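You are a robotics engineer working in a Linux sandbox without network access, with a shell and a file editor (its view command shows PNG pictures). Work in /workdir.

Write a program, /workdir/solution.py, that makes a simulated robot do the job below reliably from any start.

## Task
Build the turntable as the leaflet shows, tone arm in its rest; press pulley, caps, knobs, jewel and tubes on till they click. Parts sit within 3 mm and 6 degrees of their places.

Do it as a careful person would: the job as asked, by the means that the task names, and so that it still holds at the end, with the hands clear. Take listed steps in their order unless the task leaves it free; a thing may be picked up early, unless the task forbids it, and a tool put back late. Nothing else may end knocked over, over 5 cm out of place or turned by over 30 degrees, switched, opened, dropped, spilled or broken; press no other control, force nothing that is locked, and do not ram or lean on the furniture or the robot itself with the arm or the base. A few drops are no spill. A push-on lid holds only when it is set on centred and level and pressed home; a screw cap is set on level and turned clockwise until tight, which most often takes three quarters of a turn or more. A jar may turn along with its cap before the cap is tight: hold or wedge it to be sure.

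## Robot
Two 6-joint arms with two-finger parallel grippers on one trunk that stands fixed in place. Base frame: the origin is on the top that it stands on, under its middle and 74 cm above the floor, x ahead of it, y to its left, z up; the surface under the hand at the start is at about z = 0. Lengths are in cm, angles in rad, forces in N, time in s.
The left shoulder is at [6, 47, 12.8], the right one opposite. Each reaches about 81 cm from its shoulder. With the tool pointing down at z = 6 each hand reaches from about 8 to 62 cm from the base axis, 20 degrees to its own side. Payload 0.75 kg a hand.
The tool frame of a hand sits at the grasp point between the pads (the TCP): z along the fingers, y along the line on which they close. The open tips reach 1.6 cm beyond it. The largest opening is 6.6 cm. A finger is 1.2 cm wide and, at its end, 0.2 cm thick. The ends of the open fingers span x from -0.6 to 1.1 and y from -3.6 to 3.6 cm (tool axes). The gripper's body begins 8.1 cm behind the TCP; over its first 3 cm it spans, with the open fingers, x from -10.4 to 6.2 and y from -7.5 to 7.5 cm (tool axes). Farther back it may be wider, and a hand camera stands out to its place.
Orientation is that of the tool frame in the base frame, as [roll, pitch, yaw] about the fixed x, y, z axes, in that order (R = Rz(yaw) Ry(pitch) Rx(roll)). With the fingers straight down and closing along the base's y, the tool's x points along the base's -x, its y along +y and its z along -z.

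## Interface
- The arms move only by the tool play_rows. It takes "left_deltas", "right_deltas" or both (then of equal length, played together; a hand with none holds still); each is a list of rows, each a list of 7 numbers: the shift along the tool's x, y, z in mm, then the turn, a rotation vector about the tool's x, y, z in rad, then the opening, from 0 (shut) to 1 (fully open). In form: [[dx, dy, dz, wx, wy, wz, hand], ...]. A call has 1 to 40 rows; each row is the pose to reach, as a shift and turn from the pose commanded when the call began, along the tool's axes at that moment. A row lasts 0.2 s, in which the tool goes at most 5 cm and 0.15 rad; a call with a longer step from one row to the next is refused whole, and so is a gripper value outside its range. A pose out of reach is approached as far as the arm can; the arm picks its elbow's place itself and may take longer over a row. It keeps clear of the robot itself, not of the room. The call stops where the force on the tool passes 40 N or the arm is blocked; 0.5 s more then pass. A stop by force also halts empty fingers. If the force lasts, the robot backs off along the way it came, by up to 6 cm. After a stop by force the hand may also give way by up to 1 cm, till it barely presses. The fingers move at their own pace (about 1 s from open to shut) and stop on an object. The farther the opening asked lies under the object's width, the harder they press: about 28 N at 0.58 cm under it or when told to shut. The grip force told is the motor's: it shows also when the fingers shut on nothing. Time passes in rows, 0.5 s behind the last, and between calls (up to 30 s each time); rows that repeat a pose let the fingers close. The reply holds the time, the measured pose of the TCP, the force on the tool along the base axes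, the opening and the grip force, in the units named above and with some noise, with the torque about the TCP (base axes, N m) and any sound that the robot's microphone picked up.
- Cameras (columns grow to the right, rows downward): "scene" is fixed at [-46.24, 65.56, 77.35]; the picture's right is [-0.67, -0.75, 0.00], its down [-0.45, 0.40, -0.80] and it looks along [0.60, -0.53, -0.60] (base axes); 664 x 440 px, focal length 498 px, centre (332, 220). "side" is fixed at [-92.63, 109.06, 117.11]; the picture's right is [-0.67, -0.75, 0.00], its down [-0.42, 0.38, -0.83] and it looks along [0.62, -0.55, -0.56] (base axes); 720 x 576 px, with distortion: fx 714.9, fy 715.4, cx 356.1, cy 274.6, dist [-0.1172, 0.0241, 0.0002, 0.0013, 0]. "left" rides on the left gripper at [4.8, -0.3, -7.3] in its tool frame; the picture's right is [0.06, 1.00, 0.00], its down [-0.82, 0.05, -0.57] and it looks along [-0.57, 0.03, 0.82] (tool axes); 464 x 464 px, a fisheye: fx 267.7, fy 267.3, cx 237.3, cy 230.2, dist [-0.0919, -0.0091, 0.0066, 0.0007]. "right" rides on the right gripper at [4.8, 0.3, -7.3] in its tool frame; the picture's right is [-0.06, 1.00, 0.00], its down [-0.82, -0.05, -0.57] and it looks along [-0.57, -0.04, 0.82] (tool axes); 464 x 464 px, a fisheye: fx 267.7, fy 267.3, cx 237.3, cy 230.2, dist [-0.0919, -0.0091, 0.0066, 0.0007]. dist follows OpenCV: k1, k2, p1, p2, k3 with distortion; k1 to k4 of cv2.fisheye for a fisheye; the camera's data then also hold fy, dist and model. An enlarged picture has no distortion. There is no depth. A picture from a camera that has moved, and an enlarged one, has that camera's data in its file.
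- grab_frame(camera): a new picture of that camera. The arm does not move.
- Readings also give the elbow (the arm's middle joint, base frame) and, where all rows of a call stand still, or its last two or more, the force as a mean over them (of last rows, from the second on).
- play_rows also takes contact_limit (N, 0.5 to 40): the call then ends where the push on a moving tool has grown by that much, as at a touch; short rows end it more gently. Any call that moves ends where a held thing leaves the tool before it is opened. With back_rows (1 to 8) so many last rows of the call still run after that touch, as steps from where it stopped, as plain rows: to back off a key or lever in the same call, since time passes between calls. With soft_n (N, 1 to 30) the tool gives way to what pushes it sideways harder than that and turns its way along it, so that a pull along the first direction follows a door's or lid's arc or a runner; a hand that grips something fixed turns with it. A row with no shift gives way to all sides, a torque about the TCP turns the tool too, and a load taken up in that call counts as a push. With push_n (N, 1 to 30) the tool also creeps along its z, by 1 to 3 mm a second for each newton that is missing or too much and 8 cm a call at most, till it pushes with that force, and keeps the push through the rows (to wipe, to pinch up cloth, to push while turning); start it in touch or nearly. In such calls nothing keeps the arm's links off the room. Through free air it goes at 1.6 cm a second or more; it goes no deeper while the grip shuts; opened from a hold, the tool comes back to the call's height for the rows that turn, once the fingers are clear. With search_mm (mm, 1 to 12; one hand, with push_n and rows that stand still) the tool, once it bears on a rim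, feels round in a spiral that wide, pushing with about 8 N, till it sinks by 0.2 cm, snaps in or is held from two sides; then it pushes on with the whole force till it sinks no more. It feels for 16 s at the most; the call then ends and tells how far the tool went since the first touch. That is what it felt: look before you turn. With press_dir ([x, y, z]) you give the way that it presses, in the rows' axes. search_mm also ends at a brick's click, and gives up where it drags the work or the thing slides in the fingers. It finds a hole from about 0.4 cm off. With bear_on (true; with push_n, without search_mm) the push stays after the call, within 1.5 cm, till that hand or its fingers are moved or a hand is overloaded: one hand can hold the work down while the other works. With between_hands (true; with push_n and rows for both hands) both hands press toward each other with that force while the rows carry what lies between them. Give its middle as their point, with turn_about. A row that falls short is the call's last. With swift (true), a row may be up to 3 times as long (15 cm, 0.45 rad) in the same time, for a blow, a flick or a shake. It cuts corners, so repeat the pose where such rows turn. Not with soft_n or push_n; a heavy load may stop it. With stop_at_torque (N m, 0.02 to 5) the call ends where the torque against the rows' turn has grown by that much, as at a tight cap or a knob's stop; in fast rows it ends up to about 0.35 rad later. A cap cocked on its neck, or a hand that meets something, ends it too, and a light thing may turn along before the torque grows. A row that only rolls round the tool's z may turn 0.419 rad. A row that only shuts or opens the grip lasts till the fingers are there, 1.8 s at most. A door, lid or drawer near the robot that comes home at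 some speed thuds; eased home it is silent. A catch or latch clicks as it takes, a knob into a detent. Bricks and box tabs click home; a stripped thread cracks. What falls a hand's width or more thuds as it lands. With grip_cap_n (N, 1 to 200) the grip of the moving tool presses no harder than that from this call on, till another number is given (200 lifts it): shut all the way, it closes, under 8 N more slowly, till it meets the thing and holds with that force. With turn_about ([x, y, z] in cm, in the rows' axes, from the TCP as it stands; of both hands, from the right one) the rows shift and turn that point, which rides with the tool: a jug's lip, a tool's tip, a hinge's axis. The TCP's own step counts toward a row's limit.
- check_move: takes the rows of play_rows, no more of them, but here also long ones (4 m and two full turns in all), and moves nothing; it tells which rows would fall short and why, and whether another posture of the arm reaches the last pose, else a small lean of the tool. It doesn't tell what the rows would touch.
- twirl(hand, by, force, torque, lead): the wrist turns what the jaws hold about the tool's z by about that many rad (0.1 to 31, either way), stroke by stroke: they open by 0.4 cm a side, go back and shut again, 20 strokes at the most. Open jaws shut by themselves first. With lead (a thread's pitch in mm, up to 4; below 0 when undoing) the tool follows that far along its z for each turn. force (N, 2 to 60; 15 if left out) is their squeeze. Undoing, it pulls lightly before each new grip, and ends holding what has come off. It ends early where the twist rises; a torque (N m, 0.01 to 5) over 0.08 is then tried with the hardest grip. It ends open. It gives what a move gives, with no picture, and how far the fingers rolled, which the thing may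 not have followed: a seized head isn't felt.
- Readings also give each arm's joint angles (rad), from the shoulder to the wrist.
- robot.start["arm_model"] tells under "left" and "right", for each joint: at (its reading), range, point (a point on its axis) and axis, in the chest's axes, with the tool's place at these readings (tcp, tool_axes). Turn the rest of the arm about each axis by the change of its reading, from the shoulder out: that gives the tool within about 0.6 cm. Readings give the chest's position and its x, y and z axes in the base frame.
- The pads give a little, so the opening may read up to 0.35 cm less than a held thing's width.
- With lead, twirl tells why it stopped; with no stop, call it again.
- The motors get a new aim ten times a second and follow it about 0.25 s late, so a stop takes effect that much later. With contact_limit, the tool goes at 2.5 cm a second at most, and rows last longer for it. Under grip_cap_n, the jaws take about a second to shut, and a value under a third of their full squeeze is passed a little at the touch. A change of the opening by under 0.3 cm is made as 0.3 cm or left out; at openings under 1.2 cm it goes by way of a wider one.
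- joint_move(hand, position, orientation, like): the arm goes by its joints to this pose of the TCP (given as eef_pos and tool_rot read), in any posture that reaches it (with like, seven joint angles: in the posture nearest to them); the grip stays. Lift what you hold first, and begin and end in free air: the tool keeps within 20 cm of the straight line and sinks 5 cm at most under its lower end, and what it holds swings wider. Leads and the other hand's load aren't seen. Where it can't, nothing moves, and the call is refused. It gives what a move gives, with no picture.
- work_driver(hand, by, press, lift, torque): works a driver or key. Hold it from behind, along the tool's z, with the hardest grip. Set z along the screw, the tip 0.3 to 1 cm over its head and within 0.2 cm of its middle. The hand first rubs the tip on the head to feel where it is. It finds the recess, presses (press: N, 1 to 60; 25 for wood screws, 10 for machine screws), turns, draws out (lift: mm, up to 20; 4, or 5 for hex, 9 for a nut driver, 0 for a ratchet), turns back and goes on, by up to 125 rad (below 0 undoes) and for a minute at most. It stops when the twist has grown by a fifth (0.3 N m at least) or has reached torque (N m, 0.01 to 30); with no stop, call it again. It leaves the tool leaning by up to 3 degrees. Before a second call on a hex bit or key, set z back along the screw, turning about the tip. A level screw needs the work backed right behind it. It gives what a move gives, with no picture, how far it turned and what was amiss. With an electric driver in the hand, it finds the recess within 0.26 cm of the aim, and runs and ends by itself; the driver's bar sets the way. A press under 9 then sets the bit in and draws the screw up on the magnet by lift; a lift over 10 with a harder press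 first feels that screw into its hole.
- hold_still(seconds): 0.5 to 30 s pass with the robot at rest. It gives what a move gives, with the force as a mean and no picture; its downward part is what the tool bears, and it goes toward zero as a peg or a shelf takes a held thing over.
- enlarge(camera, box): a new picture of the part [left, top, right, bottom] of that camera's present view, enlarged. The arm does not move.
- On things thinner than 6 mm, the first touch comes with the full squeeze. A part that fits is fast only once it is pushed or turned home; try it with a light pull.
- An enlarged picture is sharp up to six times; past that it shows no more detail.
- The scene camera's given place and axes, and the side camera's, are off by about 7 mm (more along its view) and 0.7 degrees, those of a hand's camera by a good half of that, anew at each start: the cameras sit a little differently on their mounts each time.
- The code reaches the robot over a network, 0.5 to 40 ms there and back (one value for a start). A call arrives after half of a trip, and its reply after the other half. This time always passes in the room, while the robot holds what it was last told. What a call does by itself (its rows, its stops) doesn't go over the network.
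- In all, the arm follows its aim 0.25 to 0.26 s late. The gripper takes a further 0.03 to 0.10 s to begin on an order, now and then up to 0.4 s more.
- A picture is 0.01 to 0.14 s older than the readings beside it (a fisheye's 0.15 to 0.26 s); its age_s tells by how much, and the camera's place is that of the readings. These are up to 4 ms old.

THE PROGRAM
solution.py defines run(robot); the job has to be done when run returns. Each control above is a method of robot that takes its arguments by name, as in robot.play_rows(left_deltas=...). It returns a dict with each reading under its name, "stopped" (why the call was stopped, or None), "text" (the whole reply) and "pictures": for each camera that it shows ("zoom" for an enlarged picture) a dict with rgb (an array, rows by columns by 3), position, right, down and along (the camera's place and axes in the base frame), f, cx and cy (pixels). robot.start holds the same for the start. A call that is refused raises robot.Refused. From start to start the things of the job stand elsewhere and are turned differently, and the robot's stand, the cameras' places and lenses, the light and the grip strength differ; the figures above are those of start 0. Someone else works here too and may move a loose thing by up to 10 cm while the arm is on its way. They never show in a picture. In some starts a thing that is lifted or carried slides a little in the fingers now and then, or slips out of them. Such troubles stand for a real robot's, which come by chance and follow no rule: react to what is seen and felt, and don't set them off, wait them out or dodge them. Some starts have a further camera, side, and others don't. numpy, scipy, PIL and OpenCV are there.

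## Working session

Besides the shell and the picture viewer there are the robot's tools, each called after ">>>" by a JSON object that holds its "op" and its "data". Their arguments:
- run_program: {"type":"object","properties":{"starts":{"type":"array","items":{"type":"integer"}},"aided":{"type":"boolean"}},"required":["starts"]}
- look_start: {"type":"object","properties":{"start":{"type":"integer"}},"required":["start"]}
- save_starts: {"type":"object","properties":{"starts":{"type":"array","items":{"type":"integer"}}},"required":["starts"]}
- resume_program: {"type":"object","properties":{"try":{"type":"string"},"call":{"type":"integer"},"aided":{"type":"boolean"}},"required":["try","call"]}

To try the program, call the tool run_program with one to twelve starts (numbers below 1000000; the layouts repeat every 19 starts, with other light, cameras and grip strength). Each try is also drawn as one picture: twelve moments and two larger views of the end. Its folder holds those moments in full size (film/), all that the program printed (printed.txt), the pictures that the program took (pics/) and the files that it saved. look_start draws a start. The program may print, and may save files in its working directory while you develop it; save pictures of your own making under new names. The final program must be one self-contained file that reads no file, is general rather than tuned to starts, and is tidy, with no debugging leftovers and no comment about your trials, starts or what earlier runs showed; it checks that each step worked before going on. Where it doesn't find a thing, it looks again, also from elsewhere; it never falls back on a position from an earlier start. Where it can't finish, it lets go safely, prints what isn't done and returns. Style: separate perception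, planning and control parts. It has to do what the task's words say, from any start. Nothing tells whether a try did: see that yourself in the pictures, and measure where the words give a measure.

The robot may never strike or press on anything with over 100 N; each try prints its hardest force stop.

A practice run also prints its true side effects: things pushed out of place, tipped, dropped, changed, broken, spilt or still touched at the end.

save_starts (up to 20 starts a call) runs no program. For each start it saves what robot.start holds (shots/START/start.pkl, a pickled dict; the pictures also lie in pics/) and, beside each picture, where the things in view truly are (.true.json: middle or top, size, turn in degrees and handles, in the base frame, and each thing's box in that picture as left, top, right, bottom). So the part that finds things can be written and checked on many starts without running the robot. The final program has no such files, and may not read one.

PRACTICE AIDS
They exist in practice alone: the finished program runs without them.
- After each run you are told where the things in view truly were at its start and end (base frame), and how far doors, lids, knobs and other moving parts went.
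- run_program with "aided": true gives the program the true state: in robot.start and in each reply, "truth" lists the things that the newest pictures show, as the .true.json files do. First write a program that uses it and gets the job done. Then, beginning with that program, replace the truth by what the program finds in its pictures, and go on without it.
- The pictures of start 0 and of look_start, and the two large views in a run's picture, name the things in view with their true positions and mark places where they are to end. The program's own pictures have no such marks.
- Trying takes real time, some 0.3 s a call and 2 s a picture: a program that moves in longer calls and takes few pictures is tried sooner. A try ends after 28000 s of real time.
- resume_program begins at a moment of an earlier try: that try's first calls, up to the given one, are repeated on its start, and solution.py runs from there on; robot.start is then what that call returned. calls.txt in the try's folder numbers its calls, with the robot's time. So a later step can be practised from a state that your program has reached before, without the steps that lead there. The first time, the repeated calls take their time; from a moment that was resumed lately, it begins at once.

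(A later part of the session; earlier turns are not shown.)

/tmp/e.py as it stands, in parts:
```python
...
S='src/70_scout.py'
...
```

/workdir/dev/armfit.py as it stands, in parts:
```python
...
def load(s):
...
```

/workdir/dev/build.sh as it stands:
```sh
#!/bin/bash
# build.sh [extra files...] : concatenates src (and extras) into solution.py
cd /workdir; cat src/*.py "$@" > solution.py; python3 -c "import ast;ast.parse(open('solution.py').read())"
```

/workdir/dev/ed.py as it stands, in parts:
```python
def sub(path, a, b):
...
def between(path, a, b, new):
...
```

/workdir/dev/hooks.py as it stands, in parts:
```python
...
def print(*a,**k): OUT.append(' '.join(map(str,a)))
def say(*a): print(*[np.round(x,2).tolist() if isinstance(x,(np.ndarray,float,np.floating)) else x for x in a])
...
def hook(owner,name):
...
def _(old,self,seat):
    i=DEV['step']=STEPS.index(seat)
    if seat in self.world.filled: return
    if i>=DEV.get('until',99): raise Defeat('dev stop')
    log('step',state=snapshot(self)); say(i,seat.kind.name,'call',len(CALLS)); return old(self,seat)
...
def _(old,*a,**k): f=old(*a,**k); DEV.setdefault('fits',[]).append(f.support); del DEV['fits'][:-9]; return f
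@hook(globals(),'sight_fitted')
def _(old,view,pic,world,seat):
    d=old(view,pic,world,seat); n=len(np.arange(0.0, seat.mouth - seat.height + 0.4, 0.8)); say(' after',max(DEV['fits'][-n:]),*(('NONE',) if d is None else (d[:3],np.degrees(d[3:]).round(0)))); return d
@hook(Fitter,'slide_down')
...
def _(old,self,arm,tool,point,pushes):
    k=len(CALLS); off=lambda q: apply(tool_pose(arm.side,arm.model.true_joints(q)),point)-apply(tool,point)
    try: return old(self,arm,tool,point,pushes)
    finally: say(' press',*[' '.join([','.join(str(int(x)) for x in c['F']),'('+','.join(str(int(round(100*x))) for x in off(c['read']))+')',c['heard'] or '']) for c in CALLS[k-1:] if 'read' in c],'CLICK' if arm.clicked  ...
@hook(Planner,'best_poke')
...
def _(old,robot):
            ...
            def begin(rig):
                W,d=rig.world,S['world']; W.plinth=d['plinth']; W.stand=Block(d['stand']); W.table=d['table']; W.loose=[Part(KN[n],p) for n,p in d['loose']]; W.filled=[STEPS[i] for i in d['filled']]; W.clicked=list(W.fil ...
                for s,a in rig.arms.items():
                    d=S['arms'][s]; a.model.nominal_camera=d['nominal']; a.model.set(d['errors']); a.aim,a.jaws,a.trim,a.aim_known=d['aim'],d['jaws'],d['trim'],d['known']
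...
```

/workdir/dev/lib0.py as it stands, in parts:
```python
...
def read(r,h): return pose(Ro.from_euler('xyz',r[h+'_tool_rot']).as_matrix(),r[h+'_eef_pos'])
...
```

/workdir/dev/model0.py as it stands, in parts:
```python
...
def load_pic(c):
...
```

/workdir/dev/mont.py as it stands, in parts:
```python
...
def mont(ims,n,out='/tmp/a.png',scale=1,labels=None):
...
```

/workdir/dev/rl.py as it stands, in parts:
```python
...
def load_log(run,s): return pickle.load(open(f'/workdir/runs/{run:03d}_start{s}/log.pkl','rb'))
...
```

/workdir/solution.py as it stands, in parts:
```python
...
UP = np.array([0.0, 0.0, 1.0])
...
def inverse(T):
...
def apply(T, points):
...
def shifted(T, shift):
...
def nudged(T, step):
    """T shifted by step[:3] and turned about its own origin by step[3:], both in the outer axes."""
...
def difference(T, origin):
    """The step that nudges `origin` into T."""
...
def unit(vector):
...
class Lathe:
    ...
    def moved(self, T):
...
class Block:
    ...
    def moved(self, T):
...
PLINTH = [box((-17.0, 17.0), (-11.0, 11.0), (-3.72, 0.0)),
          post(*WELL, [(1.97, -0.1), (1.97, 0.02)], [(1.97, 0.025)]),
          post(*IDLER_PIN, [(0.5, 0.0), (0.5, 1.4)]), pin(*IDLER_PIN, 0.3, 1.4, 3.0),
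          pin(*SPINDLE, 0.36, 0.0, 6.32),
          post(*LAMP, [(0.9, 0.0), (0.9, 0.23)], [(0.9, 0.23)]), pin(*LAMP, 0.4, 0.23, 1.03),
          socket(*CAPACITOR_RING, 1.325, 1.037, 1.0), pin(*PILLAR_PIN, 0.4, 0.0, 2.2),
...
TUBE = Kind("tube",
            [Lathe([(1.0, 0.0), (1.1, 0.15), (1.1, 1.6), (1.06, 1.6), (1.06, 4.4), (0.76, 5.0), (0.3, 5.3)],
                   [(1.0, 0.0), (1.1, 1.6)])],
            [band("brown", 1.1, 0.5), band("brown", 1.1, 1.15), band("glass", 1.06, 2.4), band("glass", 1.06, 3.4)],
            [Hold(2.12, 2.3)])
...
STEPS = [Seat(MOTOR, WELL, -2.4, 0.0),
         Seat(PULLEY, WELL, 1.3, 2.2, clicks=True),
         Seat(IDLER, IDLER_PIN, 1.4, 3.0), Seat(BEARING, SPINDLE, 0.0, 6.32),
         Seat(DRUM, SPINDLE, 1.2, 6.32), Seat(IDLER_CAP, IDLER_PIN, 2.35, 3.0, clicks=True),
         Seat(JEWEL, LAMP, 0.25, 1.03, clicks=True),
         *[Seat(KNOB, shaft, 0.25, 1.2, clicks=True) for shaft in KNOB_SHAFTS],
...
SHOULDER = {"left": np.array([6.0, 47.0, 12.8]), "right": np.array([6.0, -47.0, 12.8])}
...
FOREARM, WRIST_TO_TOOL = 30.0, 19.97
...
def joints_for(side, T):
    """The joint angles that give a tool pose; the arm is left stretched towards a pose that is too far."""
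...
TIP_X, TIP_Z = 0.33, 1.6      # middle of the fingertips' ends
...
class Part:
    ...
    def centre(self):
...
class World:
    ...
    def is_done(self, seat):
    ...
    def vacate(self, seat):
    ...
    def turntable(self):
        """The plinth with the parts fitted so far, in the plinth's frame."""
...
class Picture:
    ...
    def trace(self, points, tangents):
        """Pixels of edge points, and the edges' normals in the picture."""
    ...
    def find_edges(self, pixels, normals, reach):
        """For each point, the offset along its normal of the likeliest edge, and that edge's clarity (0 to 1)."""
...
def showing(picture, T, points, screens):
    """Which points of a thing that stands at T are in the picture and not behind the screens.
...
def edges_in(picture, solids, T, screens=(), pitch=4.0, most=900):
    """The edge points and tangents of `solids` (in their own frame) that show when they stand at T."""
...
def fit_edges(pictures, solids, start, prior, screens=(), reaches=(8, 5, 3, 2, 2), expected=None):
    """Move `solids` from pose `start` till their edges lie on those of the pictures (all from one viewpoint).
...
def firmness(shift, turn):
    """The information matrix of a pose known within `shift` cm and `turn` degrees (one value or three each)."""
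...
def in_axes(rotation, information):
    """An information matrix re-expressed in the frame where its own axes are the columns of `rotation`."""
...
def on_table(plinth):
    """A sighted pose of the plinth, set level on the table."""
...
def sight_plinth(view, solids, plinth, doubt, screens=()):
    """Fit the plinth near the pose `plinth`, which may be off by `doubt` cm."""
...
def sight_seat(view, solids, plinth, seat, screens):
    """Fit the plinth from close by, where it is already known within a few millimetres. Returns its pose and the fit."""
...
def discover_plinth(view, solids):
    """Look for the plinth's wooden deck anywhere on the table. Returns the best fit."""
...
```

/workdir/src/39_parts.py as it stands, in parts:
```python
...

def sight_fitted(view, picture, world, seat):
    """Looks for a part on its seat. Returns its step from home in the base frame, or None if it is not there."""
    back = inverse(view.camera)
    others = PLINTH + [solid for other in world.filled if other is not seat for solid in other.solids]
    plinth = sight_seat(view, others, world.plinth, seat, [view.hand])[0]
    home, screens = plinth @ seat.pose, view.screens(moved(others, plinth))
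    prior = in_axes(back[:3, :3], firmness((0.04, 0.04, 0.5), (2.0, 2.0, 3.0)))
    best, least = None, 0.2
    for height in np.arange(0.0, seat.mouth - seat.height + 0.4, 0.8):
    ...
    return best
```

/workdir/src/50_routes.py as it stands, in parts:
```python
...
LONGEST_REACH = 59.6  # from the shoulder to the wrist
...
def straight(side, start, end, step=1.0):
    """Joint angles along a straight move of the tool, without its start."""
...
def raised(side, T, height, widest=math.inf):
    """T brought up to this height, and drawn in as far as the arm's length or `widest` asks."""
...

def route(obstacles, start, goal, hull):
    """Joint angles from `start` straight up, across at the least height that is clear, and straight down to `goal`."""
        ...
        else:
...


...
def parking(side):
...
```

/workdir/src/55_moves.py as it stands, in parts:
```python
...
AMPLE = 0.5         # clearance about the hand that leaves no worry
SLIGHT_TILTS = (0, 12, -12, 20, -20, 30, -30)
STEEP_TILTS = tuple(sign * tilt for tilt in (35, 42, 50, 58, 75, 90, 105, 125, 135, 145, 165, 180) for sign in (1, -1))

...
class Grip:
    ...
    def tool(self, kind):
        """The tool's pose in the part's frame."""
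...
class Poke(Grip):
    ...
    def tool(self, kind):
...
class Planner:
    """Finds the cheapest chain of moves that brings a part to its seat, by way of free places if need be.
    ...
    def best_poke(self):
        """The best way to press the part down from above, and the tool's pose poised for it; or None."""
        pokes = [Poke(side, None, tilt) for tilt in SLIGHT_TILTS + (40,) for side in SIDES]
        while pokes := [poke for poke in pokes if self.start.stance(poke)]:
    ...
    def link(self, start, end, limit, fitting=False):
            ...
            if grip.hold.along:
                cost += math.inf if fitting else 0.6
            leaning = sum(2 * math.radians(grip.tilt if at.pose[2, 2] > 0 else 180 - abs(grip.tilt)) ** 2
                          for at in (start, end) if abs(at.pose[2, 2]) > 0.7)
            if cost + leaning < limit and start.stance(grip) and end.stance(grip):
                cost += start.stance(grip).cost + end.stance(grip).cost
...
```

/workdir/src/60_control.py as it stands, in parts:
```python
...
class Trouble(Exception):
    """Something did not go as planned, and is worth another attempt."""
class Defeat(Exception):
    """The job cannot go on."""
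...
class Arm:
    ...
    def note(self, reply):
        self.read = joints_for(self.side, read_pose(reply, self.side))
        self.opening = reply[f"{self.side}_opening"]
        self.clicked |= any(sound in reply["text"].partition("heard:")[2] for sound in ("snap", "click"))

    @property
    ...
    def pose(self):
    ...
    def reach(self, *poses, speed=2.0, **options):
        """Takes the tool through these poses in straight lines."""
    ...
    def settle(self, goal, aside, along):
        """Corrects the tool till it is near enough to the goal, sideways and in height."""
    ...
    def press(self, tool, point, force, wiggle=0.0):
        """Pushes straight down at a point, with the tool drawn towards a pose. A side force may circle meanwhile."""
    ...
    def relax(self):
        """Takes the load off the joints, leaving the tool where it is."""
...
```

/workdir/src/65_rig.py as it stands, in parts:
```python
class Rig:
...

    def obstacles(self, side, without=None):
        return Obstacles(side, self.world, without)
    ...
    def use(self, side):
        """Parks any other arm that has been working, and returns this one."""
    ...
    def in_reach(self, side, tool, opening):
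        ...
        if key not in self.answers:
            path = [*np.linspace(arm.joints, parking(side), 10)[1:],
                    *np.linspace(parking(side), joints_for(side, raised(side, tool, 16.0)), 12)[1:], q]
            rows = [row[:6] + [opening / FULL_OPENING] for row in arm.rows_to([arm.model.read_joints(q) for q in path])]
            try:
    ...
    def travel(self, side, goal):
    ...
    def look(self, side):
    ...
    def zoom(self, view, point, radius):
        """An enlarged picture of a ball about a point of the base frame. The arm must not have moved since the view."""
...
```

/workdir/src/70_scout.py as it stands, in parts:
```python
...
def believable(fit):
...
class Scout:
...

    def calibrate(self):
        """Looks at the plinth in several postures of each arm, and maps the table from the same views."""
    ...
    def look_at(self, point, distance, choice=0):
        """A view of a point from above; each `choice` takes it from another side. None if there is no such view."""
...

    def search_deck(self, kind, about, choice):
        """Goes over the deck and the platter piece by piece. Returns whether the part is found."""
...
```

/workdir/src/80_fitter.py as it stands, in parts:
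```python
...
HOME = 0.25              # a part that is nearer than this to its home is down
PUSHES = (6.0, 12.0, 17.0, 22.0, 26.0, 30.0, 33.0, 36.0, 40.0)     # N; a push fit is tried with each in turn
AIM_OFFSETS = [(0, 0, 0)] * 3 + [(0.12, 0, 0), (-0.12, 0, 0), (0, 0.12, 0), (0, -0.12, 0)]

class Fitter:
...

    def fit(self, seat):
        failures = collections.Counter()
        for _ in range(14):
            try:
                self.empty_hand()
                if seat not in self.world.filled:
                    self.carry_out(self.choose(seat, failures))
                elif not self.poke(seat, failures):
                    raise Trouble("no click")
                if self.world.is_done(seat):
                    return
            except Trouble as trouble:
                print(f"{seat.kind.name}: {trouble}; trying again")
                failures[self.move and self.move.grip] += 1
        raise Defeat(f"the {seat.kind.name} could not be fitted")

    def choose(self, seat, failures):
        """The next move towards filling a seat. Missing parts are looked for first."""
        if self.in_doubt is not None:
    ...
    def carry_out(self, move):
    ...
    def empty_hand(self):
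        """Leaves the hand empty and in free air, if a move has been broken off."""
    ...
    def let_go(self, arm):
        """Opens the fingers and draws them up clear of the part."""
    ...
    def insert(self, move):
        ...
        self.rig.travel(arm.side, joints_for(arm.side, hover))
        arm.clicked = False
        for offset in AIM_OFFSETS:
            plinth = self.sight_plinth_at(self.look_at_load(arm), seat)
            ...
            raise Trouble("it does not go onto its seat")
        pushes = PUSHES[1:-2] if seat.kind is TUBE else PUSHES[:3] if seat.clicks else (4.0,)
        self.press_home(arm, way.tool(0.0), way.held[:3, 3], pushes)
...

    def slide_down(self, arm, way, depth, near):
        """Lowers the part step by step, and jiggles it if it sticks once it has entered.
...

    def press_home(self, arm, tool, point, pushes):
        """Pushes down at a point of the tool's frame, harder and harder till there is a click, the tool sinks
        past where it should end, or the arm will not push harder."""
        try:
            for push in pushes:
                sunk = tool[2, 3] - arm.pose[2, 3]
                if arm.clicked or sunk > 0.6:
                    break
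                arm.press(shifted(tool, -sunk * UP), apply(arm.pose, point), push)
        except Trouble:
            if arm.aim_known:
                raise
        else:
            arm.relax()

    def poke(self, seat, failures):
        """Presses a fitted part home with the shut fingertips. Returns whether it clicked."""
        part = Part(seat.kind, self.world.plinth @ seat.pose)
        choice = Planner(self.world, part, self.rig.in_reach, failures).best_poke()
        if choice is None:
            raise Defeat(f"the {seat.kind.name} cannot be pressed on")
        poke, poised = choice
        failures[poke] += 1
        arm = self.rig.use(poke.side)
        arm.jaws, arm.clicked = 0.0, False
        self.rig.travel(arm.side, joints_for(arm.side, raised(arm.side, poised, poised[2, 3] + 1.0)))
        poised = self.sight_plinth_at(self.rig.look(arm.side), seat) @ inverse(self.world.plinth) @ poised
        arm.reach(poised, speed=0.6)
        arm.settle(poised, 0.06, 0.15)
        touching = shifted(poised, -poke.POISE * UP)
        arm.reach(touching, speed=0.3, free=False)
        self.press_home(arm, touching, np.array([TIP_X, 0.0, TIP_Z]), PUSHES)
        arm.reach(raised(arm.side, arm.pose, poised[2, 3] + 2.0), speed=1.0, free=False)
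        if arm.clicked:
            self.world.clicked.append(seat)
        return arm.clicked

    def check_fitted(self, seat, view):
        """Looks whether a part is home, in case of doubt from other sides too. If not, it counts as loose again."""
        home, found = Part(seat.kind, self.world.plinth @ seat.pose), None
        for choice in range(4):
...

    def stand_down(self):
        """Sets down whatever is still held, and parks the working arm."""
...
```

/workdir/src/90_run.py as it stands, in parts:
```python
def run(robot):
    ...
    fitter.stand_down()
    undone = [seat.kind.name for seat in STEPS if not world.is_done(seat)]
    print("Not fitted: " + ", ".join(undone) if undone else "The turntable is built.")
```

```bash
cd /workdir && cat dev/res.py; sed -n 368,380p runs/017_start10/calls.txt; head -3 runs/017_start10/calls.txt; grep -n "raised(" src/*.py | cut -c1-190
```

```text
# res.py run start step [until] : builds solution.py that resumes at the beginning of that step; prints the call number
import sys,pickle,base64,zlib,os
run,s,step=map(int,sys.argv[1:4]); L=pickle.load(open(f'/workdir/runs/{run:03d}_start{s}/log.pkl','rb'))
l=[l for l in L if l['what']=='step' and l['step']==step][0]; S=dict(l['state'],n=l['n'])
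open('/tmp/resume.py','w').write("RESUME=%r\n"%base64.b64encode(zlib.compress(pickle.dumps(S))).decode()+(f"DEV['until']={sys.argv[4]}\n" if len(sys.argv)>4 else ''))
os.system('/workdir/dev/build.sh dev/hooks.py /tmp/resume.py'); print(f'{run:03d}_start{s}',l['n'])
368 772.6 s play_rows
369 773.5 s play_rows
370 774.5 s play_rows
371 775.4 s play_rows
372 776.5 s play_rows
373 777.4 s play_rows
374 779.7 s play_rows
375 779.7 s grab_frame
376 790.3 s play_rows
377 790.3 s grab_frame
378 792.6 s play_rows
379 794.9 s play_rows
380 795.8 s play_rows
1 1.4 s joint_move
2 3.2 s joint_move
3 7.1 s play_rows
src/50_routes.py:71:def raised(side, T, height, widest=math.inf):
src/50_routes.py:91:        rises = [[q] + straight(side, T, raised(side, T, height)) for q, T in zip((start, goal), ends)]
src/50_routes.py:92:        turns = [joints_for(side, raised(side, T, height, widest)) for T in ends]
src/55_moves.py:89:                    gap = obstacles.gap(joints_for(side, raised(side, tool, tool[2, 3] + height)), hull, gap)
src/65_rig.py:40:                    *np.linspace(parking(side), joints_for(side, raised(side, tool, 16.0)), 12)[1:], q]
src/65_rig.py:52:            arm.reach(raised(side, arm.pose, max(arm.pose[2, 3] + 3.0, 16.0)))
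src/80_fitter.py:65:            arm.reach(raised(arm.side, arm.pose, arm.pose[2, 3] + 4.0), free=False)
src/80_fitter.py:74:        self.rig.travel(side, joints_for(side, raised(side, move.pick, move.pick[2, 3] + rise)))
src/80_fitter.py:90:        arm.reach(raised(side, goal, goal[2, 3] + rise - 1.0), shifted(goal, UP), goal, speed=1.5)
src/80_fitter.py:127:        arm.reach(raised(arm.side, arm.pose, arm.pose[2, 3] + top - apply(arm.pose, PINCH)[2] + 2.5), free=False)
src/80_fitter.py:132:        hover = raised(arm.side, move.place, move.place[2, 3] + depth + 1.2)
src/80_fitter.py:143:            arm.reach(raised(arm.side, arm.pose, hover[2, 3]), hover, speed=1.0, free=False)
src/80_fitter.py:207:        self.rig.travel(arm.side, joints_for(arm.side, raised(arm.side, poised, poised[2, 3] + 1.0)))
src/80_fitter.py:214:        arm.reach(raised(arm.side, arm.pose, poised[2, 3] + 2.0), speed=1.0, free=False)
```

```bash
cd /workdir && python3 - <<'E'
import sys; sys.path.insert(0,'dev')
from ed import *
between('src/50_routes.py','def raised(','def route(','''def raised(side, T, height, widest=math.inf):
    """T brought up to this height. It slants away from the arm's base if that is near, and is drawn in as far as
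    the arm's length or `widest` asks."""
    rise, away = max(height - T[2, 3], 0.0), (T[:3, 3] - SHOULDER[side]) * [1, 1, 0]
    edgewise = unit(np.cross(T[:3, 1], UP))
    slant = np.clip(min(0.7 * rise, 2 * (15.0 - np.linalg.norm(away))), 0.0, 4.0) * (T[2, 3] < 10.0)
    T = shifted(T, UP * rise + edgewise * (edgewise @ unit(away)) * slant)
    wrist = T[:3, 3] - WRIST_TO_TOOL * T[:3, 2] - SHOULDER[side]
    out = math.hypot(wrist[0], wrist[1])
    allowed = min(out, widest, math.sqrt(max(LONGEST_REACH ** 2 - wrist[2] ** 2, 1.0)))
    return shifted(T, wrist * [1, 1, 0] * (allowed / out - 1))


def rising(side, T, height):
    """Joint angles from T up to this height."""
    knee = raised(side, T, min(height, T[2, 3] + 5.0))
    return [joints_for(side, T)] + straight(side, T, knee) + straight(side, knee, raised(side, T, height))


''')
sub('src/50_routes.py','''[[q] + straight(side, T, raised(side, T, height)) for q, T in zip((start, goal), ends)]''','''[rising(side, T, height) for T in ends]''')
between('src/65_rig.py','''            path = [*np.linspace(arm.joints''','''            rows = [''','''            descent = rising(side, tool, 16.0)[::-1]
            path = [*np.linspace(arm.joints, parking(side), 10)[1:], *np.linspace(parking(side), descent[0], 12)[1:],
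                    *descent[1:]]
''')
sub('src/55_moves.py','SLIGHT_TILTS = (0, 12, -12, 20, -20, 30, -30)\nSTEEP_TILTS = tuple(sign * tilt for tilt in (35, 42, 50,','SLIGHT_TILTS = (0, 12, -12, 20, -20, 30, -30, 40, -40)\nSTEEP_TILTS = tuple(sign * tilt for tilt in (35, 45, 50,')
sub('src/55_moves.py','SLIGHT_TILTS + (40,)','SLIGHT_TILTS')
sub('src/55_moves.py','''                cost += math.inf if fitting else 0.6
''','''                cost += math.inf if fitting else 0.6
            if fitting and self.kind is TUBE and grip.tilt < 0:     # the camera would see the glass end on
                cost += 0.6
''')
sub('src/80_fitter.py','''arm.reach(raised(side, goal, goal[2, 3] + rise - 1.0), shifted(goal, UP), goal, speed=1.5)''','''arm.reach(*[raised(side, goal, goal[2, 3] + height) for height in (rise - 1.0, 1.0, 0.0)], speed=1.5)''')

# clicks, pokes and checks
sub('src/60_control.py','''        self.opening = reply[f"{self.side}_opening"]
''','''        self.opening = reply[f"{self.side}_opening"]
        self.force = np.linalg.norm(reply[f"{self.side}_contact_force"])
''')
sub('src/65_rig.py','''    def obstacles(self, side, without=None):''','''    def listen(self):
        for arm in self.arms.values():
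            arm.clicked = False

    @property
    def clicked(self):
        """Whether there has been a click since the robot began to listen."""
        return any(arm.clicked for arm in self.arms.values())

    def obstacles(self, side, without=None):''')
between('src/80_fitter.py','    def fit(self, seat):','    def choose(','''    def fit(self, seat):
        failures = collections.Counter()
        self.firm_presses = 0
        for _ in range(16):
            try:
                self.empty_hand()
                if seat in self.world.filled:
                    self.poke(seat, failures)
                else:
                    self.carry_out(self.choose(seat, failures))
                if self.world.is_done(seat) or self.firm_presses >= 3:
                    return
            except Trouble as trouble:
                print(f"{seat.kind.name}: {trouble}; trying again")
                failures[self.move and self.move.grip] += 1
        raise Defeat(f"the {seat.kind.name} could not be fitted")

''')
sub('src/80_fitter.py','''to be

    def fit''','''to be
        self.firm_presses = 0       # with which the part now due has been tried in vain

    def fit''')
sub('src/80_fitter.py','''        arm.clicked = False
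        for offset''','''        self.rig.listen()
        self.firm_presses = 0
        for offset''')
between('src/80_fitter.py','        pushes = PUSHES[1:-2]','    def slide_down','''        pushes = PUSHES[1:5] if seat.kind is TUBE else PUSHES[:3] if seat.clicks else (4.0,)
        self.press_home(arm, way.tool(0.0), way.held[:3, 3], pushes)
        self.world.filled.append(seat)
        self.let_go(arm)
        self.check_fitted(seat, self.rig.look(arm.side))

    def sight_plinth_at(self, view, seat):
        """The plinth's pose as it shows about a seat."""
        arm = self.rig.arms[view.side]
        screens = [view.hand, (arm.load.solids if arm.load else [], inverse(arm.model.camera))]
        plinth, fit = sight_seat(view, self.world.turntable(), self.world.plinth, seat, screens)
        if fit.support < 0.3 or np.linalg.norm((plinth @ seat.pose - self.world.plinth @ seat.pose)[:2, 3]) > 1.3:
            arm.reach(raised(arm.side, arm.pose, 26.0))
            self.scout.check_plinth(self.rig.look(arm.side), screens)
            raise Trouble("the plinth is not where it was")
        return plinth

''')
between('src/80_fitter.py','    def press_home','    def stand_down','''    def press_home(self, arm, tool, point, pushes):
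        """Pushes down at a point of the tool's frame, harder and harder till there is a click, the tool sinks
        past where it should end, or the push is firm. Returns whether it came to a firm push."""
        try:
            for push in pushes:
                sunk = tool[2, 3] - arm.pose[2, 3]
                if self.rig.clicked or sunk > 0.6 or (push > 20.0 and arm.force > FIRM):
                    break
                arm.press(shifted(tool, -sunk * UP), apply(arm.pose, point), push)
        except Trouble:
            if arm.aim_known:
                raise
            return True
        firm = arm.force > FIRM
        arm.relax()
        return firm

    def poke(self, seat, failures):
        """Presses a fitted part home with the shut fingertips."""
        part = Part(seat.kind, self.world.plinth @ seat.pose)
        choice = Planner(self.world, part, self.rig.in_reach, failures).best_poke()
        if choice is None:
            raise Defeat(f"the {seat.kind.name} cannot be pressed on")
        poke, poised = choice
        failures[poke] += 1
        arm = self.rig.use(poke.side)
        arm.jaws = 0.0
        self.rig.travel(arm.side, joints_for(arm.side, raised(arm.side, poised, poised[2, 3] + 1.0)))
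        poised = self.sight_plinth_at(self.rig.look(arm.side), seat) @ inverse(self.world.plinth) @ poised
        arm.reach(poised, speed=0.6)
        arm.settle(poised, 0.06, 0.15)
        touching = shifted(poised, -poke.POISE * UP)
        arm.reach(touching, speed=0.3, free=False)
        firm = self.press_home(arm, touching, np.array([TIP_X, 0.0, TIP_Z]), PUSHES)
        arm.reach(raised(arm.side, arm.pose, poised[2, 3] + 2.0), speed=1.0, free=False)
        self.check_fitted(seat)
        self.firm_presses += firm

    def check_fitted(self, seat, view=None):
        """Makes sure that a part is home: by its click, or else by sight, in case of doubt from several sides.
        If it is not, it counts as loose again."""
        if seat.clicks and self.rig.clicked:
            self.world.clicked.append(seat)
            return
        home, found = Part(seat.kind, self.world.plinth @ seat.pose), None
        for view, picture in itertools.chain([(view, view.picture)] if view else [], self.scout.close_looks(home)):
            step = sight_fitted(view, picture, self.world, seat)
            if step is not None and step[2] < 0.55 and np.linalg.norm(step[3:]) < min(0.1, 0.6 / seat.kind.extent):
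                return
            found = found if step is None else step
        self.world.vacate(seat)
        if found is None:
            self.in_doubt = home
        else:
            self.world.loose.append(Part(seat.kind, nudged(home.pose, found)))
        raise Trouble("it is not in its place")

''')
sub('src/80_fitter.py','''PUSHES = (6.0, 12.0, 17.0, 22.0, 26.0, 30.0, 33.0, 36.0, 40.0)     # N; a push fit is tried with each in turn
''','''PUSHES = (6.0, 12.0, 17.0, 22.0, 26.0, 29.0, 32.0, 35.0, 38.0, 41.0)     # N; a push fit is tried with each in turn
FIRM = 32.0              # N, as measured; more than any push fit takes
''')
sub('src/70_scout.py','''    def search_deck(''','''    def close_looks(self, part):
        """Yields views of a part's place from three sides, each with an enlarged picture of it."""
        for choice in range(3):
            if view := self.look_at(part.centre, 20.0, choice):
                yield view, self.rig.zoom(view, part.centre, part.kind.extent + 2.0)

    def search_deck(''')
sub('src/70_scout.py','''    def calibrate(self):''','''    def check_plinth(self, view, screens):
        """Notes where the plinth now stands, if this view from high above shows it."""
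        solids = self.world.turntable()
        fit = max(sight_plinth(view, solids, self.world.plinth, 11.0, screens), discover_plinth(view, solids),
                  key=lambda fit: fit.support)
        if believable(fit):
            self.world.plinth = on_table(view.camera @ fit.pose)

    def calibrate(self):''')
between('src/39_parts.py','def sight_fitted',None,'''def showing_through(picture, solids, T, screens, cover):
    """How clearly those edges of `solids` at T show that the screen `cover` ought to hide, 0 to 1."""
    points, tangents = edges_in(picture, solids, T, screens, pitch=2.0, most=5000)
    covered = ~showing(picture, T, points, [cover])
    if covered.sum() < 4:
        return 0.0
    offsets, clarity = picture.find_edges(*picture.trace(apply(T, points[covered]), tangents[covered] @ T[:3, :3].T), 2)
    return float(np.mean(clarity * np.exp(-(offsets / 1.2) ** 2)))


def sight_fitted(view, picture, world, seat):
    """Looks for a part on its seat. Returns its step from home in the base frame, or None if it is not there."""
    back = inverse(view.camera)
    others = PLINTH + [solid for other in world.filled if other is not seat for solid in other.solids]
    plinth = sight_seat(view, others, world.plinth, seat, [view.hand])[0]
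    home, screens = plinth @ seat.pose, view.screens(moved(others, plinth))
    beneath = [solid for solid in others if solid.slim and math.dist(solid.centre[:2], seat.place) < 4.0]
    prior = in_axes(back[:3, :3], firmness((0.04, 0.04, 0.5), (2.0, 2.0, 3.0)))
    best, least = None, 0.17
    for height in np.arange(0.0, seat.mouth - seat.height + 0.4, 0.8):
        fit = fit_edges([picture], seat.kind.solids, back @ shifted(home, UP * height), prior, screens, (12, 8, 6, 4, 3, 2))
        score = fit.support - showing_through(picture, beneath, back @ plinth, screens, (seat.kind.solids, fit.pose))
        if score > least and fit.count > 15:
            best, least = difference(view.camera @ fit.pose, home), max(score + 0.1, 0.35)
    return best


''')
sub('src/90_run.py','''    undone = [seat.kind.name for seat in STEPS if not world.is_done(seat)]
    print("Not fitted: " + ", ".join(undone) if undone else "The turntable is built.")''','''    undone = [seat.kind.name + " (on, but not heard to click)" * (seat in world.filled)
              for seat in STEPS if not world.is_done(seat)]
    print("Not done: " + ", ".join(undone) if undone else "The turntable is built.")''')
sub('dev/hooks.py',''''CLICK' if arm.clicked else''',''''CLICK' if self.rig.clicked else''')
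sub('dev/hooks.py',"""say(' after',max(DEV['fits'][-n:]),""","""say(' after',max(DEV['fits'][-n:]),DEV['thru'],""")
sub('dev/hooks.py',"""@hook(globals(),'sight_fitted')""","""@hook(globals(),'showing_through')
def _(old,*a): DEV['thru']=r=old(*a); return r
@hook(globals(),'sight_fitted')""")
sub('dev/hooks.py',"""W.clicked=list(W.filled); rig.working=S['working']""","""W.clicked=[s for s in W.filled if STEPS.index(s) not in S.get('unclicked',())]; rig.working=S['working']""")
sub('dev/hooks.py',"""    if seat in self.world.filled: return""","""    if self.world.is_done(seat): return""")
E
cat > dev/res.py <<'E'
# res.py run start step [until] [call=N] : builds solution.py that resumes at the beginning of that step,
# or (call=N) at the look numbered N within it with the world as logged then; prints the call number
import sys,pickle,base64,zlib,os
opt=dict(a.split('=') for a in sys.argv if '=' in a); A=[int(a) for a in sys.argv[1:] if '=' not in a]
run,s,step=A[:3]; D=f'/workdir/runs/{run:03d}_start{s}/'; L=pickle.load(open(D+'log.pkl','rb'))
l=[l for l in L if l['what']=='step' and l['step']==step][0]; S=dict(l['state'],n=l['n'])
if 'call' in opt:
    n=S['n']=int(opt['call']); C=pickle.load(open(D+'calls.pkl','rb'))[:n]; S['world']=[l for l in L if l['n']<=n][-1]['world']; S['unclicked']=[step]
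    for c in C[l['n']:]:
        if 'aim2' in c: S['arms'][c['side']].update(aim=c['aim2'],jaws=c['op']/6.6); S['working']=c['side']
open('/tmp/resume.py','w').write("RESUME=%r\n"%base64.b64encode(zlib.compress(pickle.dumps(S))).decode()+(f"DEV['until']={A[3]}\n" if len(A)>3 else ''))
os.system('/workdir/dev/build.sh dev/hooks.py /tmp/resume.py '+opt.get('extra','')); print(f'{run:03d}_start{s}',S['n'])
E
python3 dev/res.py 17 10 12 13 call=375
```

```text
017_start10 375
```

>>> {"op": "resume_program", "data": {"try": "017_start10", "call": 375}}

```text
start 10: the program ran to its end; ended at 1867 s after 448 calls; force stops 0; side effects: none; picture: runs/018_start10/film.png
truly, at the start (base frame, cm): turntable plinth middle [35.0, 9.7, 5.5], turned -91.0 degrees; motor middle [11.8, 17.0, 2.3], turned -18.0 degrees; idler wheel middle [32.6, 51.1, 0.5], turned -177.0 degrees; thrust bearing middle [41.5, 52.7, 0.6], turned -170.0 degrees; drive drum middle [6.2, 29.0, 1.3], turned 7.0 degrees; platter middle [37.4, 38.4, 1.9], turned 93.0 degrees; counterweight middle [11.6, -28.4, 0.7], turned 28.0 degrees; arm rest middle [20.1, 3.9, 2.9], turned -165.0 degrees; arm pillar middle [20.5, -41.4, 2.9], turned 140.0 degrees; capacitor middle [24.8, -31.2, 1.9], turned -32.0 degrees; tone arm middle [52.5, -19.2, 1.6], turned 36.0 degrees; motor pulley middle [33.3, -16.6, 0.7], turned -76.0 degrees; idler cap middle [14.6, -6.6, 0.6], turned 40.0 degrees; spindle cap middle [19.3, -1.5, 0.7], turned 114.0 degrees; lamp jewel middle [41.9, -27.0, 0.7], turned -130.0 degrees; plain knob middle [33.5, -10.9, 0.9], turned 91.0 degrees
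truly, at the end (base frame, cm): turntable plinth middle [35.0, 9.6, 5.5], turned -91.0 degrees; motor middle [35.7, 22.4, 4.5], turned -4.0 degrees; idler wheel middle [37.7, 20.7, 6.5], turned 91.0 degrees; thrust bearing middle [35.7, 16.6, 5.2], turned 99.0 degrees; drive drum middle [35.6, 16.6, 7.1], turned 21.0 degrees; platter middle [37.4, 38.4, 1.9], turned 93.0 degrees; counterweight middle [11.6, -28.4, 0.7], turned 28.0 degrees; arm rest middle [20.1, 3.9, 2.9], turned -165.0 degrees; arm pillar middle [20.5, -41.4, 2.9], turned 140.0 degrees; capacitor middle [43.8, 8.3, 6.5], turned 71.0 degrees; tone arm middle [52.5, -19.2, 1.6], turned 36.0 degrees; motor pulley middle [35.7, 22.4, 6.5], turned -92.0 degrees; idler cap middle [37.6, 20.7, 7.5], turned 22.0 degrees; spindle cap middle [19.3, -1.5, 0.7], turned 114.0 degrees; lamp jewel middle [26.0, 8.0, 5.5], turned -71.0 degrees; plain knob middle [26.6, -4.0, 5.7], turned 90.0 degrees
Not done: tube, platter, spindle cap, arm rest, arm pillar, tone arm, counterweight
```

```bash
cd /workdir && cut -c1-330 runs/018_start10/dev.txt; python3 - <<'E'
exec(open('/workdir/dev/rl.py').read())
L=[l for l in load_log(18,10) if l['what']=='zoom']; print([(l['n']) for l in L])
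mont([load_pic(l['zoom']).rgb[...,::-1].astype(np.uint8) for l in L[:15]],5,scale=.55)
E
```

```text
12 tube call 377
 poke Poke(side='right', hold=None, tilt=12)
 press 0,-1,1 (-10,9,-2)  -4,-2,0 (-31,-56,-137)  1,3,0 (-29,-52,-136)  
 after 0.2 0.12 NONE
 after 0.04 0.44 NONE
 after 0.09 0.46 NONE
tube: it is not in its place; trying again
  believe False tube -1 [35.2, -4.6, 2.7] e0.25 c0.50 g0.30=0.32; knob 1 [35.5, -3.7, 0.9] e0.00 c0.50 g0.30=0.00; counterweight 1 [35.9, -3.8, 0.7] e0.00 c0.50 g0.30=0.00;
  believe False tube 0 [61.7, -6.3, 1.1] e0.45 c0.55 g0.14=0.38; tone arm 1 [58.6, -5.1, 1.5] e0.20 c0.52 g0.46=0.31; tube -1 [61.5, -6.7, 2.7] e0.20 c0.44 g0.19=0.25;
  believe False tube 0 [40.5, -1.7, 5.7] e0.29 c0.63 g0.78=0.44; tube 0 [40.5, -1.8, 5.7] e0.23 c0.62 g0.82=0.40; tube 0 [38.3, -4.7, 5.7] e0.27 c0.44 g0.63=0.37;
  believe False tube 1 [25.6, -5.0, 7.2] e0.38 c0.33 g0.73=0.41; tube -1 [29.2, -5.3, 7.2] e0.33 c0.33 g0.80=0.39; tube 0 [30.2, -4.3, 5.7] e0.16 c0.44 g0.80=0.30;
  believe False tube 0 [34.3, 21.3, 5.7] e0.33 c0.38 g0.57=0.38; tube 0 [47.3, 14.3, 5.7] e0.26 c0.62 g0.36=0.36; tube 0 [39.4, 24.6, 5.7] e0.18 c0.37 g0.50=0.28;
  believe False tube -1 [23.9, 8.2, 7.2] e0.16 c0.34 g0.84=0.27; tube 0 [32.1, 23.5, 5.7] e0.15 c0.34 g0.55=0.25; tube 1 [24.0, 8.9, 7.2] e0.17 c0.20 g0.83=0.25;
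 search search_deck ['tube'] -> ['tube'] calls 20
  believe False tube 0 [61.1, -4.9, 1.1] e0.28 c0.50 g0.29=0.34; tone arm 1 [58.9, -7.2, 1.5] e0.30 c0.17 g0.60=0.29; tone arm 1 [60.0, -7.0, 1.5] e0.28 c0.13 g0.36=0.24;
  believe False tone arm 1 [58.1, -6.9, 1.5] e0.31 c0.19 g0.59=0.31; tone arm 1 [59.3, -6.9, 1.5] e0.32 c0.15 g0.54=0.28; thrust bearing 1 [64.2, -4.6, 0.6] e0.00 c0.50 g0.30=0.00;
  believe False tube 0 [1.1, -4.2, 1.1] e0.13 c0.42 g0.83=0.26; counterweight 1 [0.9, -3.9, 0.7] e0.06 c0.50 g0.76=0.18; thrust bearing 1 [1.4, -4.0, 0.6] e0.05 c0.50 g0.60=0.17;
  believe False tube 0 [61.3, -6.3, 1.1] e0.43 c0.40 g0.17=0.35; tube 1 [62.7, -6.5, 2.7] e0.18 c0.38 g0.21=0.23; tube -1 [61.9, -6.8, 2.7] e0.16 c0.30 g0.27=0.22;
  believe False tone arm 1 [60.1, -7.0, 1.5] e0.31 c0.11 g0.49=0.25; tone arm 1 [64.3, -3.4, 1.5] e0.06 c0.16 g0.44=0.12; thrust bearing 1 [62.6, -4.8, 0.6] e0.00 c0.50 g0.30=0.00;
  believe False tube 0 [40.5, -2.6, 5.7] e0.41 c0.31 g0.82=0.43; tube 0 [40.5, -2.6, 5.7] e0.41 c0.31 g0.82=0.43; tube 0 [44.9, 7.1, 5.7] e0.38 c0.59 g0.30=0.41;
  believe False tube -1 [28.3, -6.7, 7.2] e0.21 c0.26 g0.78=0.29; tube 0 [26.4, -5.4, 5.7] e0.16 c0.30 g0.85=0.27; tube 0 [23.7, 5.9, 5.7] e0.15 c0.23 g0.85=0.24;
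  believe False tube 0 [47.4, 22.5, 5.7] e0.26 c0.23 g0.39=0.27; tube 0 [34.9, 22.2, 5.7] e0.13 c0.48 g0.57=0.26; tube -1 [46.8, 15.1, 7.2] e0.11 c0.63 g0.40=0.24;
  believe False tube 1 [23.9, 8.9, 7.2] e0.16 c0.16 g0.83=0.23; tube 0 [22.6, 10.1, 5.7] e0.08 c0.43 g0.90=0.21; tube 0 [23.0, 10.0, 5.7] e0.08 c0.40 g0.90=0.21;
 search search_deck ['tube'] -> ['tube'] calls 24
  believe False tube -1 [37.2, -5.2, 2.7] e0.06 c0.42 g0.30=0.15; tone arm 1 [35.4, -10.4, 1.5] e0.10 c0.05 g0.64=0.12; motor 1 [31.9, -7.6, 2.3] e0.05 c0.14 g0.26=0.10;
  believe False tone arm 1 [59.0, -6.5, 1.5] e0.32 c0.24 g0.28=0.28; counterweight 1 [63.3, -4.4, 0.7] e0.00 c0.50 g0.30=0.00; thrust bearing 1 [63.2, -4.3, 0.6] e0.00 c0.50 g0.30=0.00;
  believe False tone arm 1 [59.4, -7.7, 1.5] e0.33 c0.27 g0.57=0.34; tone arm 1 [61.0, -3.9, 1.5] e0.04 c0.50 g0.29=0.12; thrust bearing 1 [64.6, -6.1, 0.6] e0.00 c0.50 g0.30=0.00;
  believe False tube -1 [35.5, -4.5, 2.7] e0.18 c0.05 g0.30=0.14; arm pillar 1 [36.1, -3.6, 2.9] e0.02 c0.00 g0.30=0.02; capacitor 1 [37.4, -6.3, 1.9] e0.00 c0.50 g0.44=0.00;
  believe False tube 0 [0.0, -4.2, 1.1] e0.17 c0.45 g0.89=0.32; tube 0 [2.8, -3.5, 1.1] e0.09 c0.44 g0.49=0.20; thrust bearing 1 [0.4, -4.2, 0.6] e0.06 c0.50 g0.84=0.19;
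  believe False tube 0 [60.7, -6.4, 1.1] e0.44 c0.40 g0.18=0.36; tube 0 [61.4, -6.4, 1.1] e0.39 c0.43 g0.17=0.34; tube 0 [58.2, -6.1, 1.1] e0.15 c0.41 g0.20=0.21;
  believe True tube 1 [7.5, -8.7, 2.7] e0.46 c0.52 g0.97=0.55; arm rest 1 [7.0, -8.5, 2.9] e0.30 c0.16 g0.96=0.32; arm pillar 1 [5.6, -9.1, 2.9] e0.14 c0.50 g0.92=0.30;
 search find_again ['tube'] -> [] calls 113
 move  right 0 0 up seat [7.49, -8.66, 2.66] cost 1.01 cpu 65
 hover 0.0 [8.62, -7.36, 2.66]
  believe False tube 0 [1.8, 13.5, 1.1] e0.01 c0.32 g1.00=0.06; tube 0 [1.6, 12.7, 1.1] e0.01 c0.32 g1.00=0.05; tube 0 [1.1, 13.3, 1.1] e0.00 c0.33 g1.00=0.05;
  believe False idler wheel 1 [2.9, 16.7, 0.4] e0.01 c0.06 g0.99=0.03; counterweight 1 [3.4, 16.0, 0.7] e0.01 c0.04 g0.99=0.03; spindle cap 1 [3.5, 16.7, 0.7] e0.00 c0.08 g0.99=0.03;
  believe False tube 0 [39.4, -3.6, 5.7] e0.39 c0.37 g0.60=0.42; tube 1 [25.9, -4.9, 7.2] e0.37 c0.29 g0.73=0.39; tube -1 [29.6, -5.2, 7.2] e0.31 c0.34 g0.72=0.38;
  believe False tube 1 [33.2, 16.4, 7.2] e0.39 c0.34 g0.56=0.40; tube 0 [37.5, 24.2, 5.7] e0.26 c0.37 g0.38=0.31; tube 0 [32.1, 23.9, 5.7] e0.22 c0.37 g0.52=0.30;
  believe False tube 0 [40.8, -1.8, 5.7] e0.29 c0.64 g0.81=0.45; tube 0 [40.6, -1.6, 5.7] e0.24 c0.61 g0.78=0.40; tube 0 [38.4, -4.4, 5.7] e0.28 c0.50 g0.69=0.40;
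  believe False tube 0 [40.5, 26.8, 5.7] e0.24 c0.56 g0.51=0.36; tube 1 [42.6, 7.7, 7.2] e0.27 c0.17 g0.73=0.29; tube 0 [48.9, 25.0, 5.7] e0.35 c0.35 g0.11=0.28;
 search search_deck ['tube'] -> ['tube'] calls 20
  believe False tone arm 1 [60.9, -6.7, 1.5] e0.27 c0.18 g0.42=0.26; tone arm 1 [60.9, -6.7, 1.5] e0.27 c0.16 g0.43=0.25; thrust bearing 1 [67.6, -6.2, 0.6] e0.12 c0.50 g0.58=0.25;
  believe False tube 0 [52.7, -8.7, 1.1] e0.21 c0.35 g0.90=0.33; tube 0 [52.2, -8.5, 1.1] e0.15 c0.36 g0.93=0.28; tube 0 [52.9, -9.0, 1.1] e0.12 c0.38 g0.90=0.26;
  believe False tube 1 [51.6, 2.8, 2.7] e0.27 c0.47 g0.30=0.33; arm rest 1 [51.5, 2.5, 2.9] e0.20 c0.71 g0.30=0.32; arm rest 1 [51.6, 2.8, 2.9] e0.18 c0.80 g0.30=0.31;
  believe False tube 0 [10.0, 15.4, 1.1] e0.03 c0.35 g0.99=0.12; tube 0 [10.3, 15.6, 1.1] e0.02 c0.35 g0.99=0.11; knob 1 [10.5, 14.3, 0.9] e0.03 c0.17 g1.00=0.10;
  believe False arm rest 1 [2.9, -4.1, 2.9] e0.20 c0.27 g0.73=0.28; arm rest 1 [3.1, -3.9, 2.9] e0.14 c0.29 g0.62=0.24; tube 0 [3.9, -1.5, 1.1] e0.05 c0.82 g0.63=0.19;
  believe False platter 1 [-2.6, 8.5, 1.9] e0.00 c0.09 g0.96=0.00; arm rest 1 [-2.2, 8.7, 2.9] e0.00 c0.08 g0.99=0.00; knob 1 [-4.5, 12.9, 0.9] e0.00 c0.19 g0.97=0.00;
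  believe False arm rest 1 [2.2, -2.6, 2.9] e0.04 c0.50 g0.16=0.11; arm rest 1 [2.0, -2.5, 2.9] e0.04 c0.50 g0.14=0.11; arm rest 1 [2.8, -2.8, 2.9] e0.03 c0.27 g0.17=0.09;
  believe False tube 0 [34.0, -4.6, 5.7] e0.35 c0.35 g0.88=0.42; tube 0 [30.3, -4.5, 5.7] e0.29 c0.40 g0.86=0.40; tube 0 [30.0, -4.5, 5.7] e0.27 c0.36 g0.80=0.37;
  believe False tube 1 [33.2, 16.5, 7.2] e0.37 c0.34 g0.62=0.40; tube 0 [37.5, 24.1, 5.7] e0.28 c0.36 g0.41=0.32; tube 0 [37.5, 23.8, 5.7] e0.21 c0.39 g0.49=0.30;
  believe False tube 0 [40.3, -2.5, 5.7] e0.43 c0.34 g0.85=0.46; tube 0 [40.0, -3.2, 5.7] e0.30 c0.22 g0.84=0.34; tube 0 [40.5, -2.1, 5.7] e0.21 c0.36 g0.81=0.32;
  believe False tube 0 [40.2, 26.8, 5.7] e0.22 c0.52 g0.50=0.33; tube 1 [42.7, 7.7, 7.2] e0.33 c0.12 g0.70=0.28; tube 0 [49.6, 26.9, 5.7] e0.32 c0.38 g0.10=0.27;
 search search_deck ['tube'] -> ['tube'] calls 24
  believe False tube -1 [37.7, -5.3, 2.7] e0.08 c0.57 g0.30=0.19; tube 0 [43.9, -11.6, 1.1] e0.03 c0.25 g0.81=0.11; tone arm 1 [35.7, -10.5, 1.5] e0.08 c0.05 g0.61=0.10;
  believe False tube -1 [34.9, -4.5, 2.7] e0.25 c0.50 g0.30=0.32; capacitor 1 [37.3, -6.2, 1.9] e0.00 c0.50 g0.30=0.00; knob 1 [35.7, -3.8, 0.9] e0.00 c0.50 g0.30=0.00;
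  believe False tube 0 [65.1, -6.2, 1.1] e0.45 c0.49 g0.31=0.43; tube -1 [63.7, -6.5, 2.7] e0.20 c0.37 g0.34=0.27; tube 0 [64.8, -6.0, 1.1] e0.14 c0.45 g0.40=0.25;
  believe False tube 0 [3.2, -1.2, 1.1] e0.11 c0.33 g0.78=0.22; arm pillar 1 [4.6, -2.0, 2.9] e0.04 c0.53 g0.61=0.14; spindle cap 1 [6.1, -10.0, 0.7] e0.08 c0.09 g0.98=0.14;
  believe False arm pillar 1 [4.2, -1.1, 2.9] e0.11 c0.44 g0.51=0.23; arm rest 1 [3.3, -1.7, 2.9] e0.08 c0.91 g0.28=0.22; arm rest 1 [3.3, -1.6, 2.9] e0.07 c0.89 g0.25=0.19;
  believe False tube 0 [61.5, -6.3, 1.1] e0.44 c0.47 g0.17=0.37; tube 0 [61.1, -6.3, 1.1] e0.39 c0.49 g0.15=0.35; tone arm 1 [58.6, -4.9, 1.5] e0.16 c0.41 g0.61=0.28;
  believe False tube -1 [7.5, -8.9, 2.7] e0.23 c0.37 g0.97=0.35; arm rest 1 [7.2, -8.7, 2.9] e0.32 c0.14 g0.97=0.31; arm rest 1 [7.3, -8.4, 2.9] e0.37 c0.10 g0.98=0.31;
  believe False tone arm 1 [50.1, 14.2, 1.5] e0.24 c0.46 g0.93=0.38; tone arm 1 [49.8, 16.1, 1.5] e0.20 c0.54 g0.96=0.37; tone arm 1 [49.6, 15.0, 1.5] e0.14 c0.43 g0.87=0.28;
  believe False arm rest 1 [1.9, -3.5, 2.9] e0.04 c0.51 g0.65=0.15; arm rest 1 [1.7, -2.9, 2.9] e0.04 c0.50 g0.31=0.14; arm rest 1 [2.2, -3.1, 2.9] e0.04 c0.17 g0.40=0.09;
  believe False tube 1 [30.4, -4.9, 7.2] e0.50 c0.27 g0.65=0.44; tube 1 [34.4, -5.0, 7.2] e0.33 c0.28 g0.74=0.37; tube -1 [30.4, -5.1, 7.3] e0.38 c0.24 g0.62=0.37;
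  believe False tube 0 [33.8, 17.9, 5.7] e0.20 c0.67 g0.64=0.37; tube -1 [34.8, 21.5, 7.2] e0.22 c0.62 g0.58=0.36; tube -1 [27.6, 24.0, 7.3] e0.40 c0.21 g0.53=0.35;
  believe False tube 0 [40.2, -2.5, 5.7] e0.43 c0.16 g0.74=0.36; tube 1 [43.0, 8.2, 7.2] e0.40 c0.16 g0.82=0.35; tube 0 [39.9, -3.0, 5.7] e0.28 c0.26 g0.77=0.34;
  believe False tube 1 [43.1, 8.3, 7.3] e0.52 c0.16 g0.82=0.40; tube 0 [47.1, 23.1, 5.7] e0.19 c0.40 g0.50=0.29; tube 0 [41.5, 27.8, 5.7] e0.21 c0.31 g0.53=0.28;
 search search_deck ['tube'] -> ['tube'] calls 22
 search find_again ['tube'] -> ['tube'] calls 155
 move  right 0 90 ly relay [26.59, -12.27, 1.09] cost 4.6 cpu 76
 hover 0.56 [26.77, -12.36, 1.06]
 held 0.46 [-0.04, -0.0, -0.02] [-0.0, 0.0, 0.0]
 move  right 0 50 ly seat [5.98, -17.05, 1.09] cost 3.57 cpu 2
 hover 0.59 [6.36, -17.2, 1.07]
   jump right 697 [-0.25, 0.81, 0.21, 0.28, -0.28, 0.62]
 held 0.42 [0.13, 0.01, 0.21] [-0.0, 2.0, 0.0]
 down [0.4, 0.44, 2.75] [2.76] [0.54, 0.56]
 held 0.44 [-0.02, -0.01, 0.0] [0.0, 1.0, -0.0]
 down [0.52, 0.53, 2.79] [2.77] [0.56, 0.63]
 held 0.45 [0.0, -0.01, -0.02] [0.0, 0.0, -0.0]
 down [0.45, 0.57, 2.79] [2.76] [0.49, 0.66]
 held 0.45 [0.0, -0.0, -0.02] [0.0, 0.0, -0.0]
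 down [0.33, 0.67, 2.81] [2.78] [0.4, 0.68]
 held 0.46 [0.01, -0.0, -0.01] [0.0, 1.0, -0.0]
 down [0.45, 0.6, 2.81] [2.82] [0.58, 0.71]
 held 0.46 [-0.0, -0.0, -0.04] [-0.0, 0.0, 0.0]
 down [0.43, 0.63, 2.83] [2.82] [0.47, 0.67]
 held 0.44 [0.01, -0.0, -0.04] [-0.0, 0.0, 0.0]
 down [0.34, 0.59, 2.8] [2.8] [0.38, 0.84]
tube: it does not go onto its seat; trying again
 held 0.47 [0.03, 0.02, 0.02] [-0.0, 0.0, 0.0]
 move  left 0 50 ly seat [6.29, -17.36, 1.09] cost 3.63 cpu 2
 hover 0.55 [5.87, -16.68, 1.09]
   jump left 779 [0.45, 0.05, 0.59, 0.12, 0.15, -0.33]
 held 0.41 [-0.03, 0.0, 0.04] [0.0, 0.0, -0.0]
 down [-0.46, -0.13, 0.72] [0.73, 0.71] [-0.42, -0.18]
 held 0.45 [-0.03, 0.02, -0.0] [-0.0, 0.0, 0.0]
 down [-0.35, -0.18, 1.08] [0.72, 0.73] [-0.43, -0.31]
 held 0.47 [-0.01, 0.01, 0.01] [-0.0, -0.0, 0.0]
 down [0.38, 0.17, 1.22] [0.73, 0.74] [0.4, 0.07]
 held 0.44 [0.02, -0.01, -0.02] [0.0, 0.0, -0.0]
 down [-0.02, -0.05, 1.11] [0.46, 0.11] [-0.1, -0.01]
 press 2,0,5 (-10,-1,11)  5,-4,15 (-16,-6,0) snap -2,3,0 (-18,-5,0)  CLICK
Stopped: dev stop.
Not done: tube, platter, spindle cap, arm rest, arm pillar, tone arm, counterweight
[389, 393, 396, 400, 401, 404, 405, 406, 407, 410, 411, 414, 415, 416, 417, 420, 421, 424, 427, 431, 432, 439, 450, 451, 452, 453, 457, 458, 462, 463, 464, 465, 469, 470, 473, 480, 487, 494, 495, 496, 509, 521, 522, 525, 526, 527, 528, 531, 532, 533, 534, 537, 538, 541, 542, 548, 552, 553, 556, 557, 560, 565, 571, 572, 573, 574, 578, 579, 580, 581, 585, 586, 590, 591, 594, 601, 602, 618, 622, 626, 633, 637, 647, 651, 652, 653, 654, 658, 659, 660, 661, 664, 665, 668, 669]
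```

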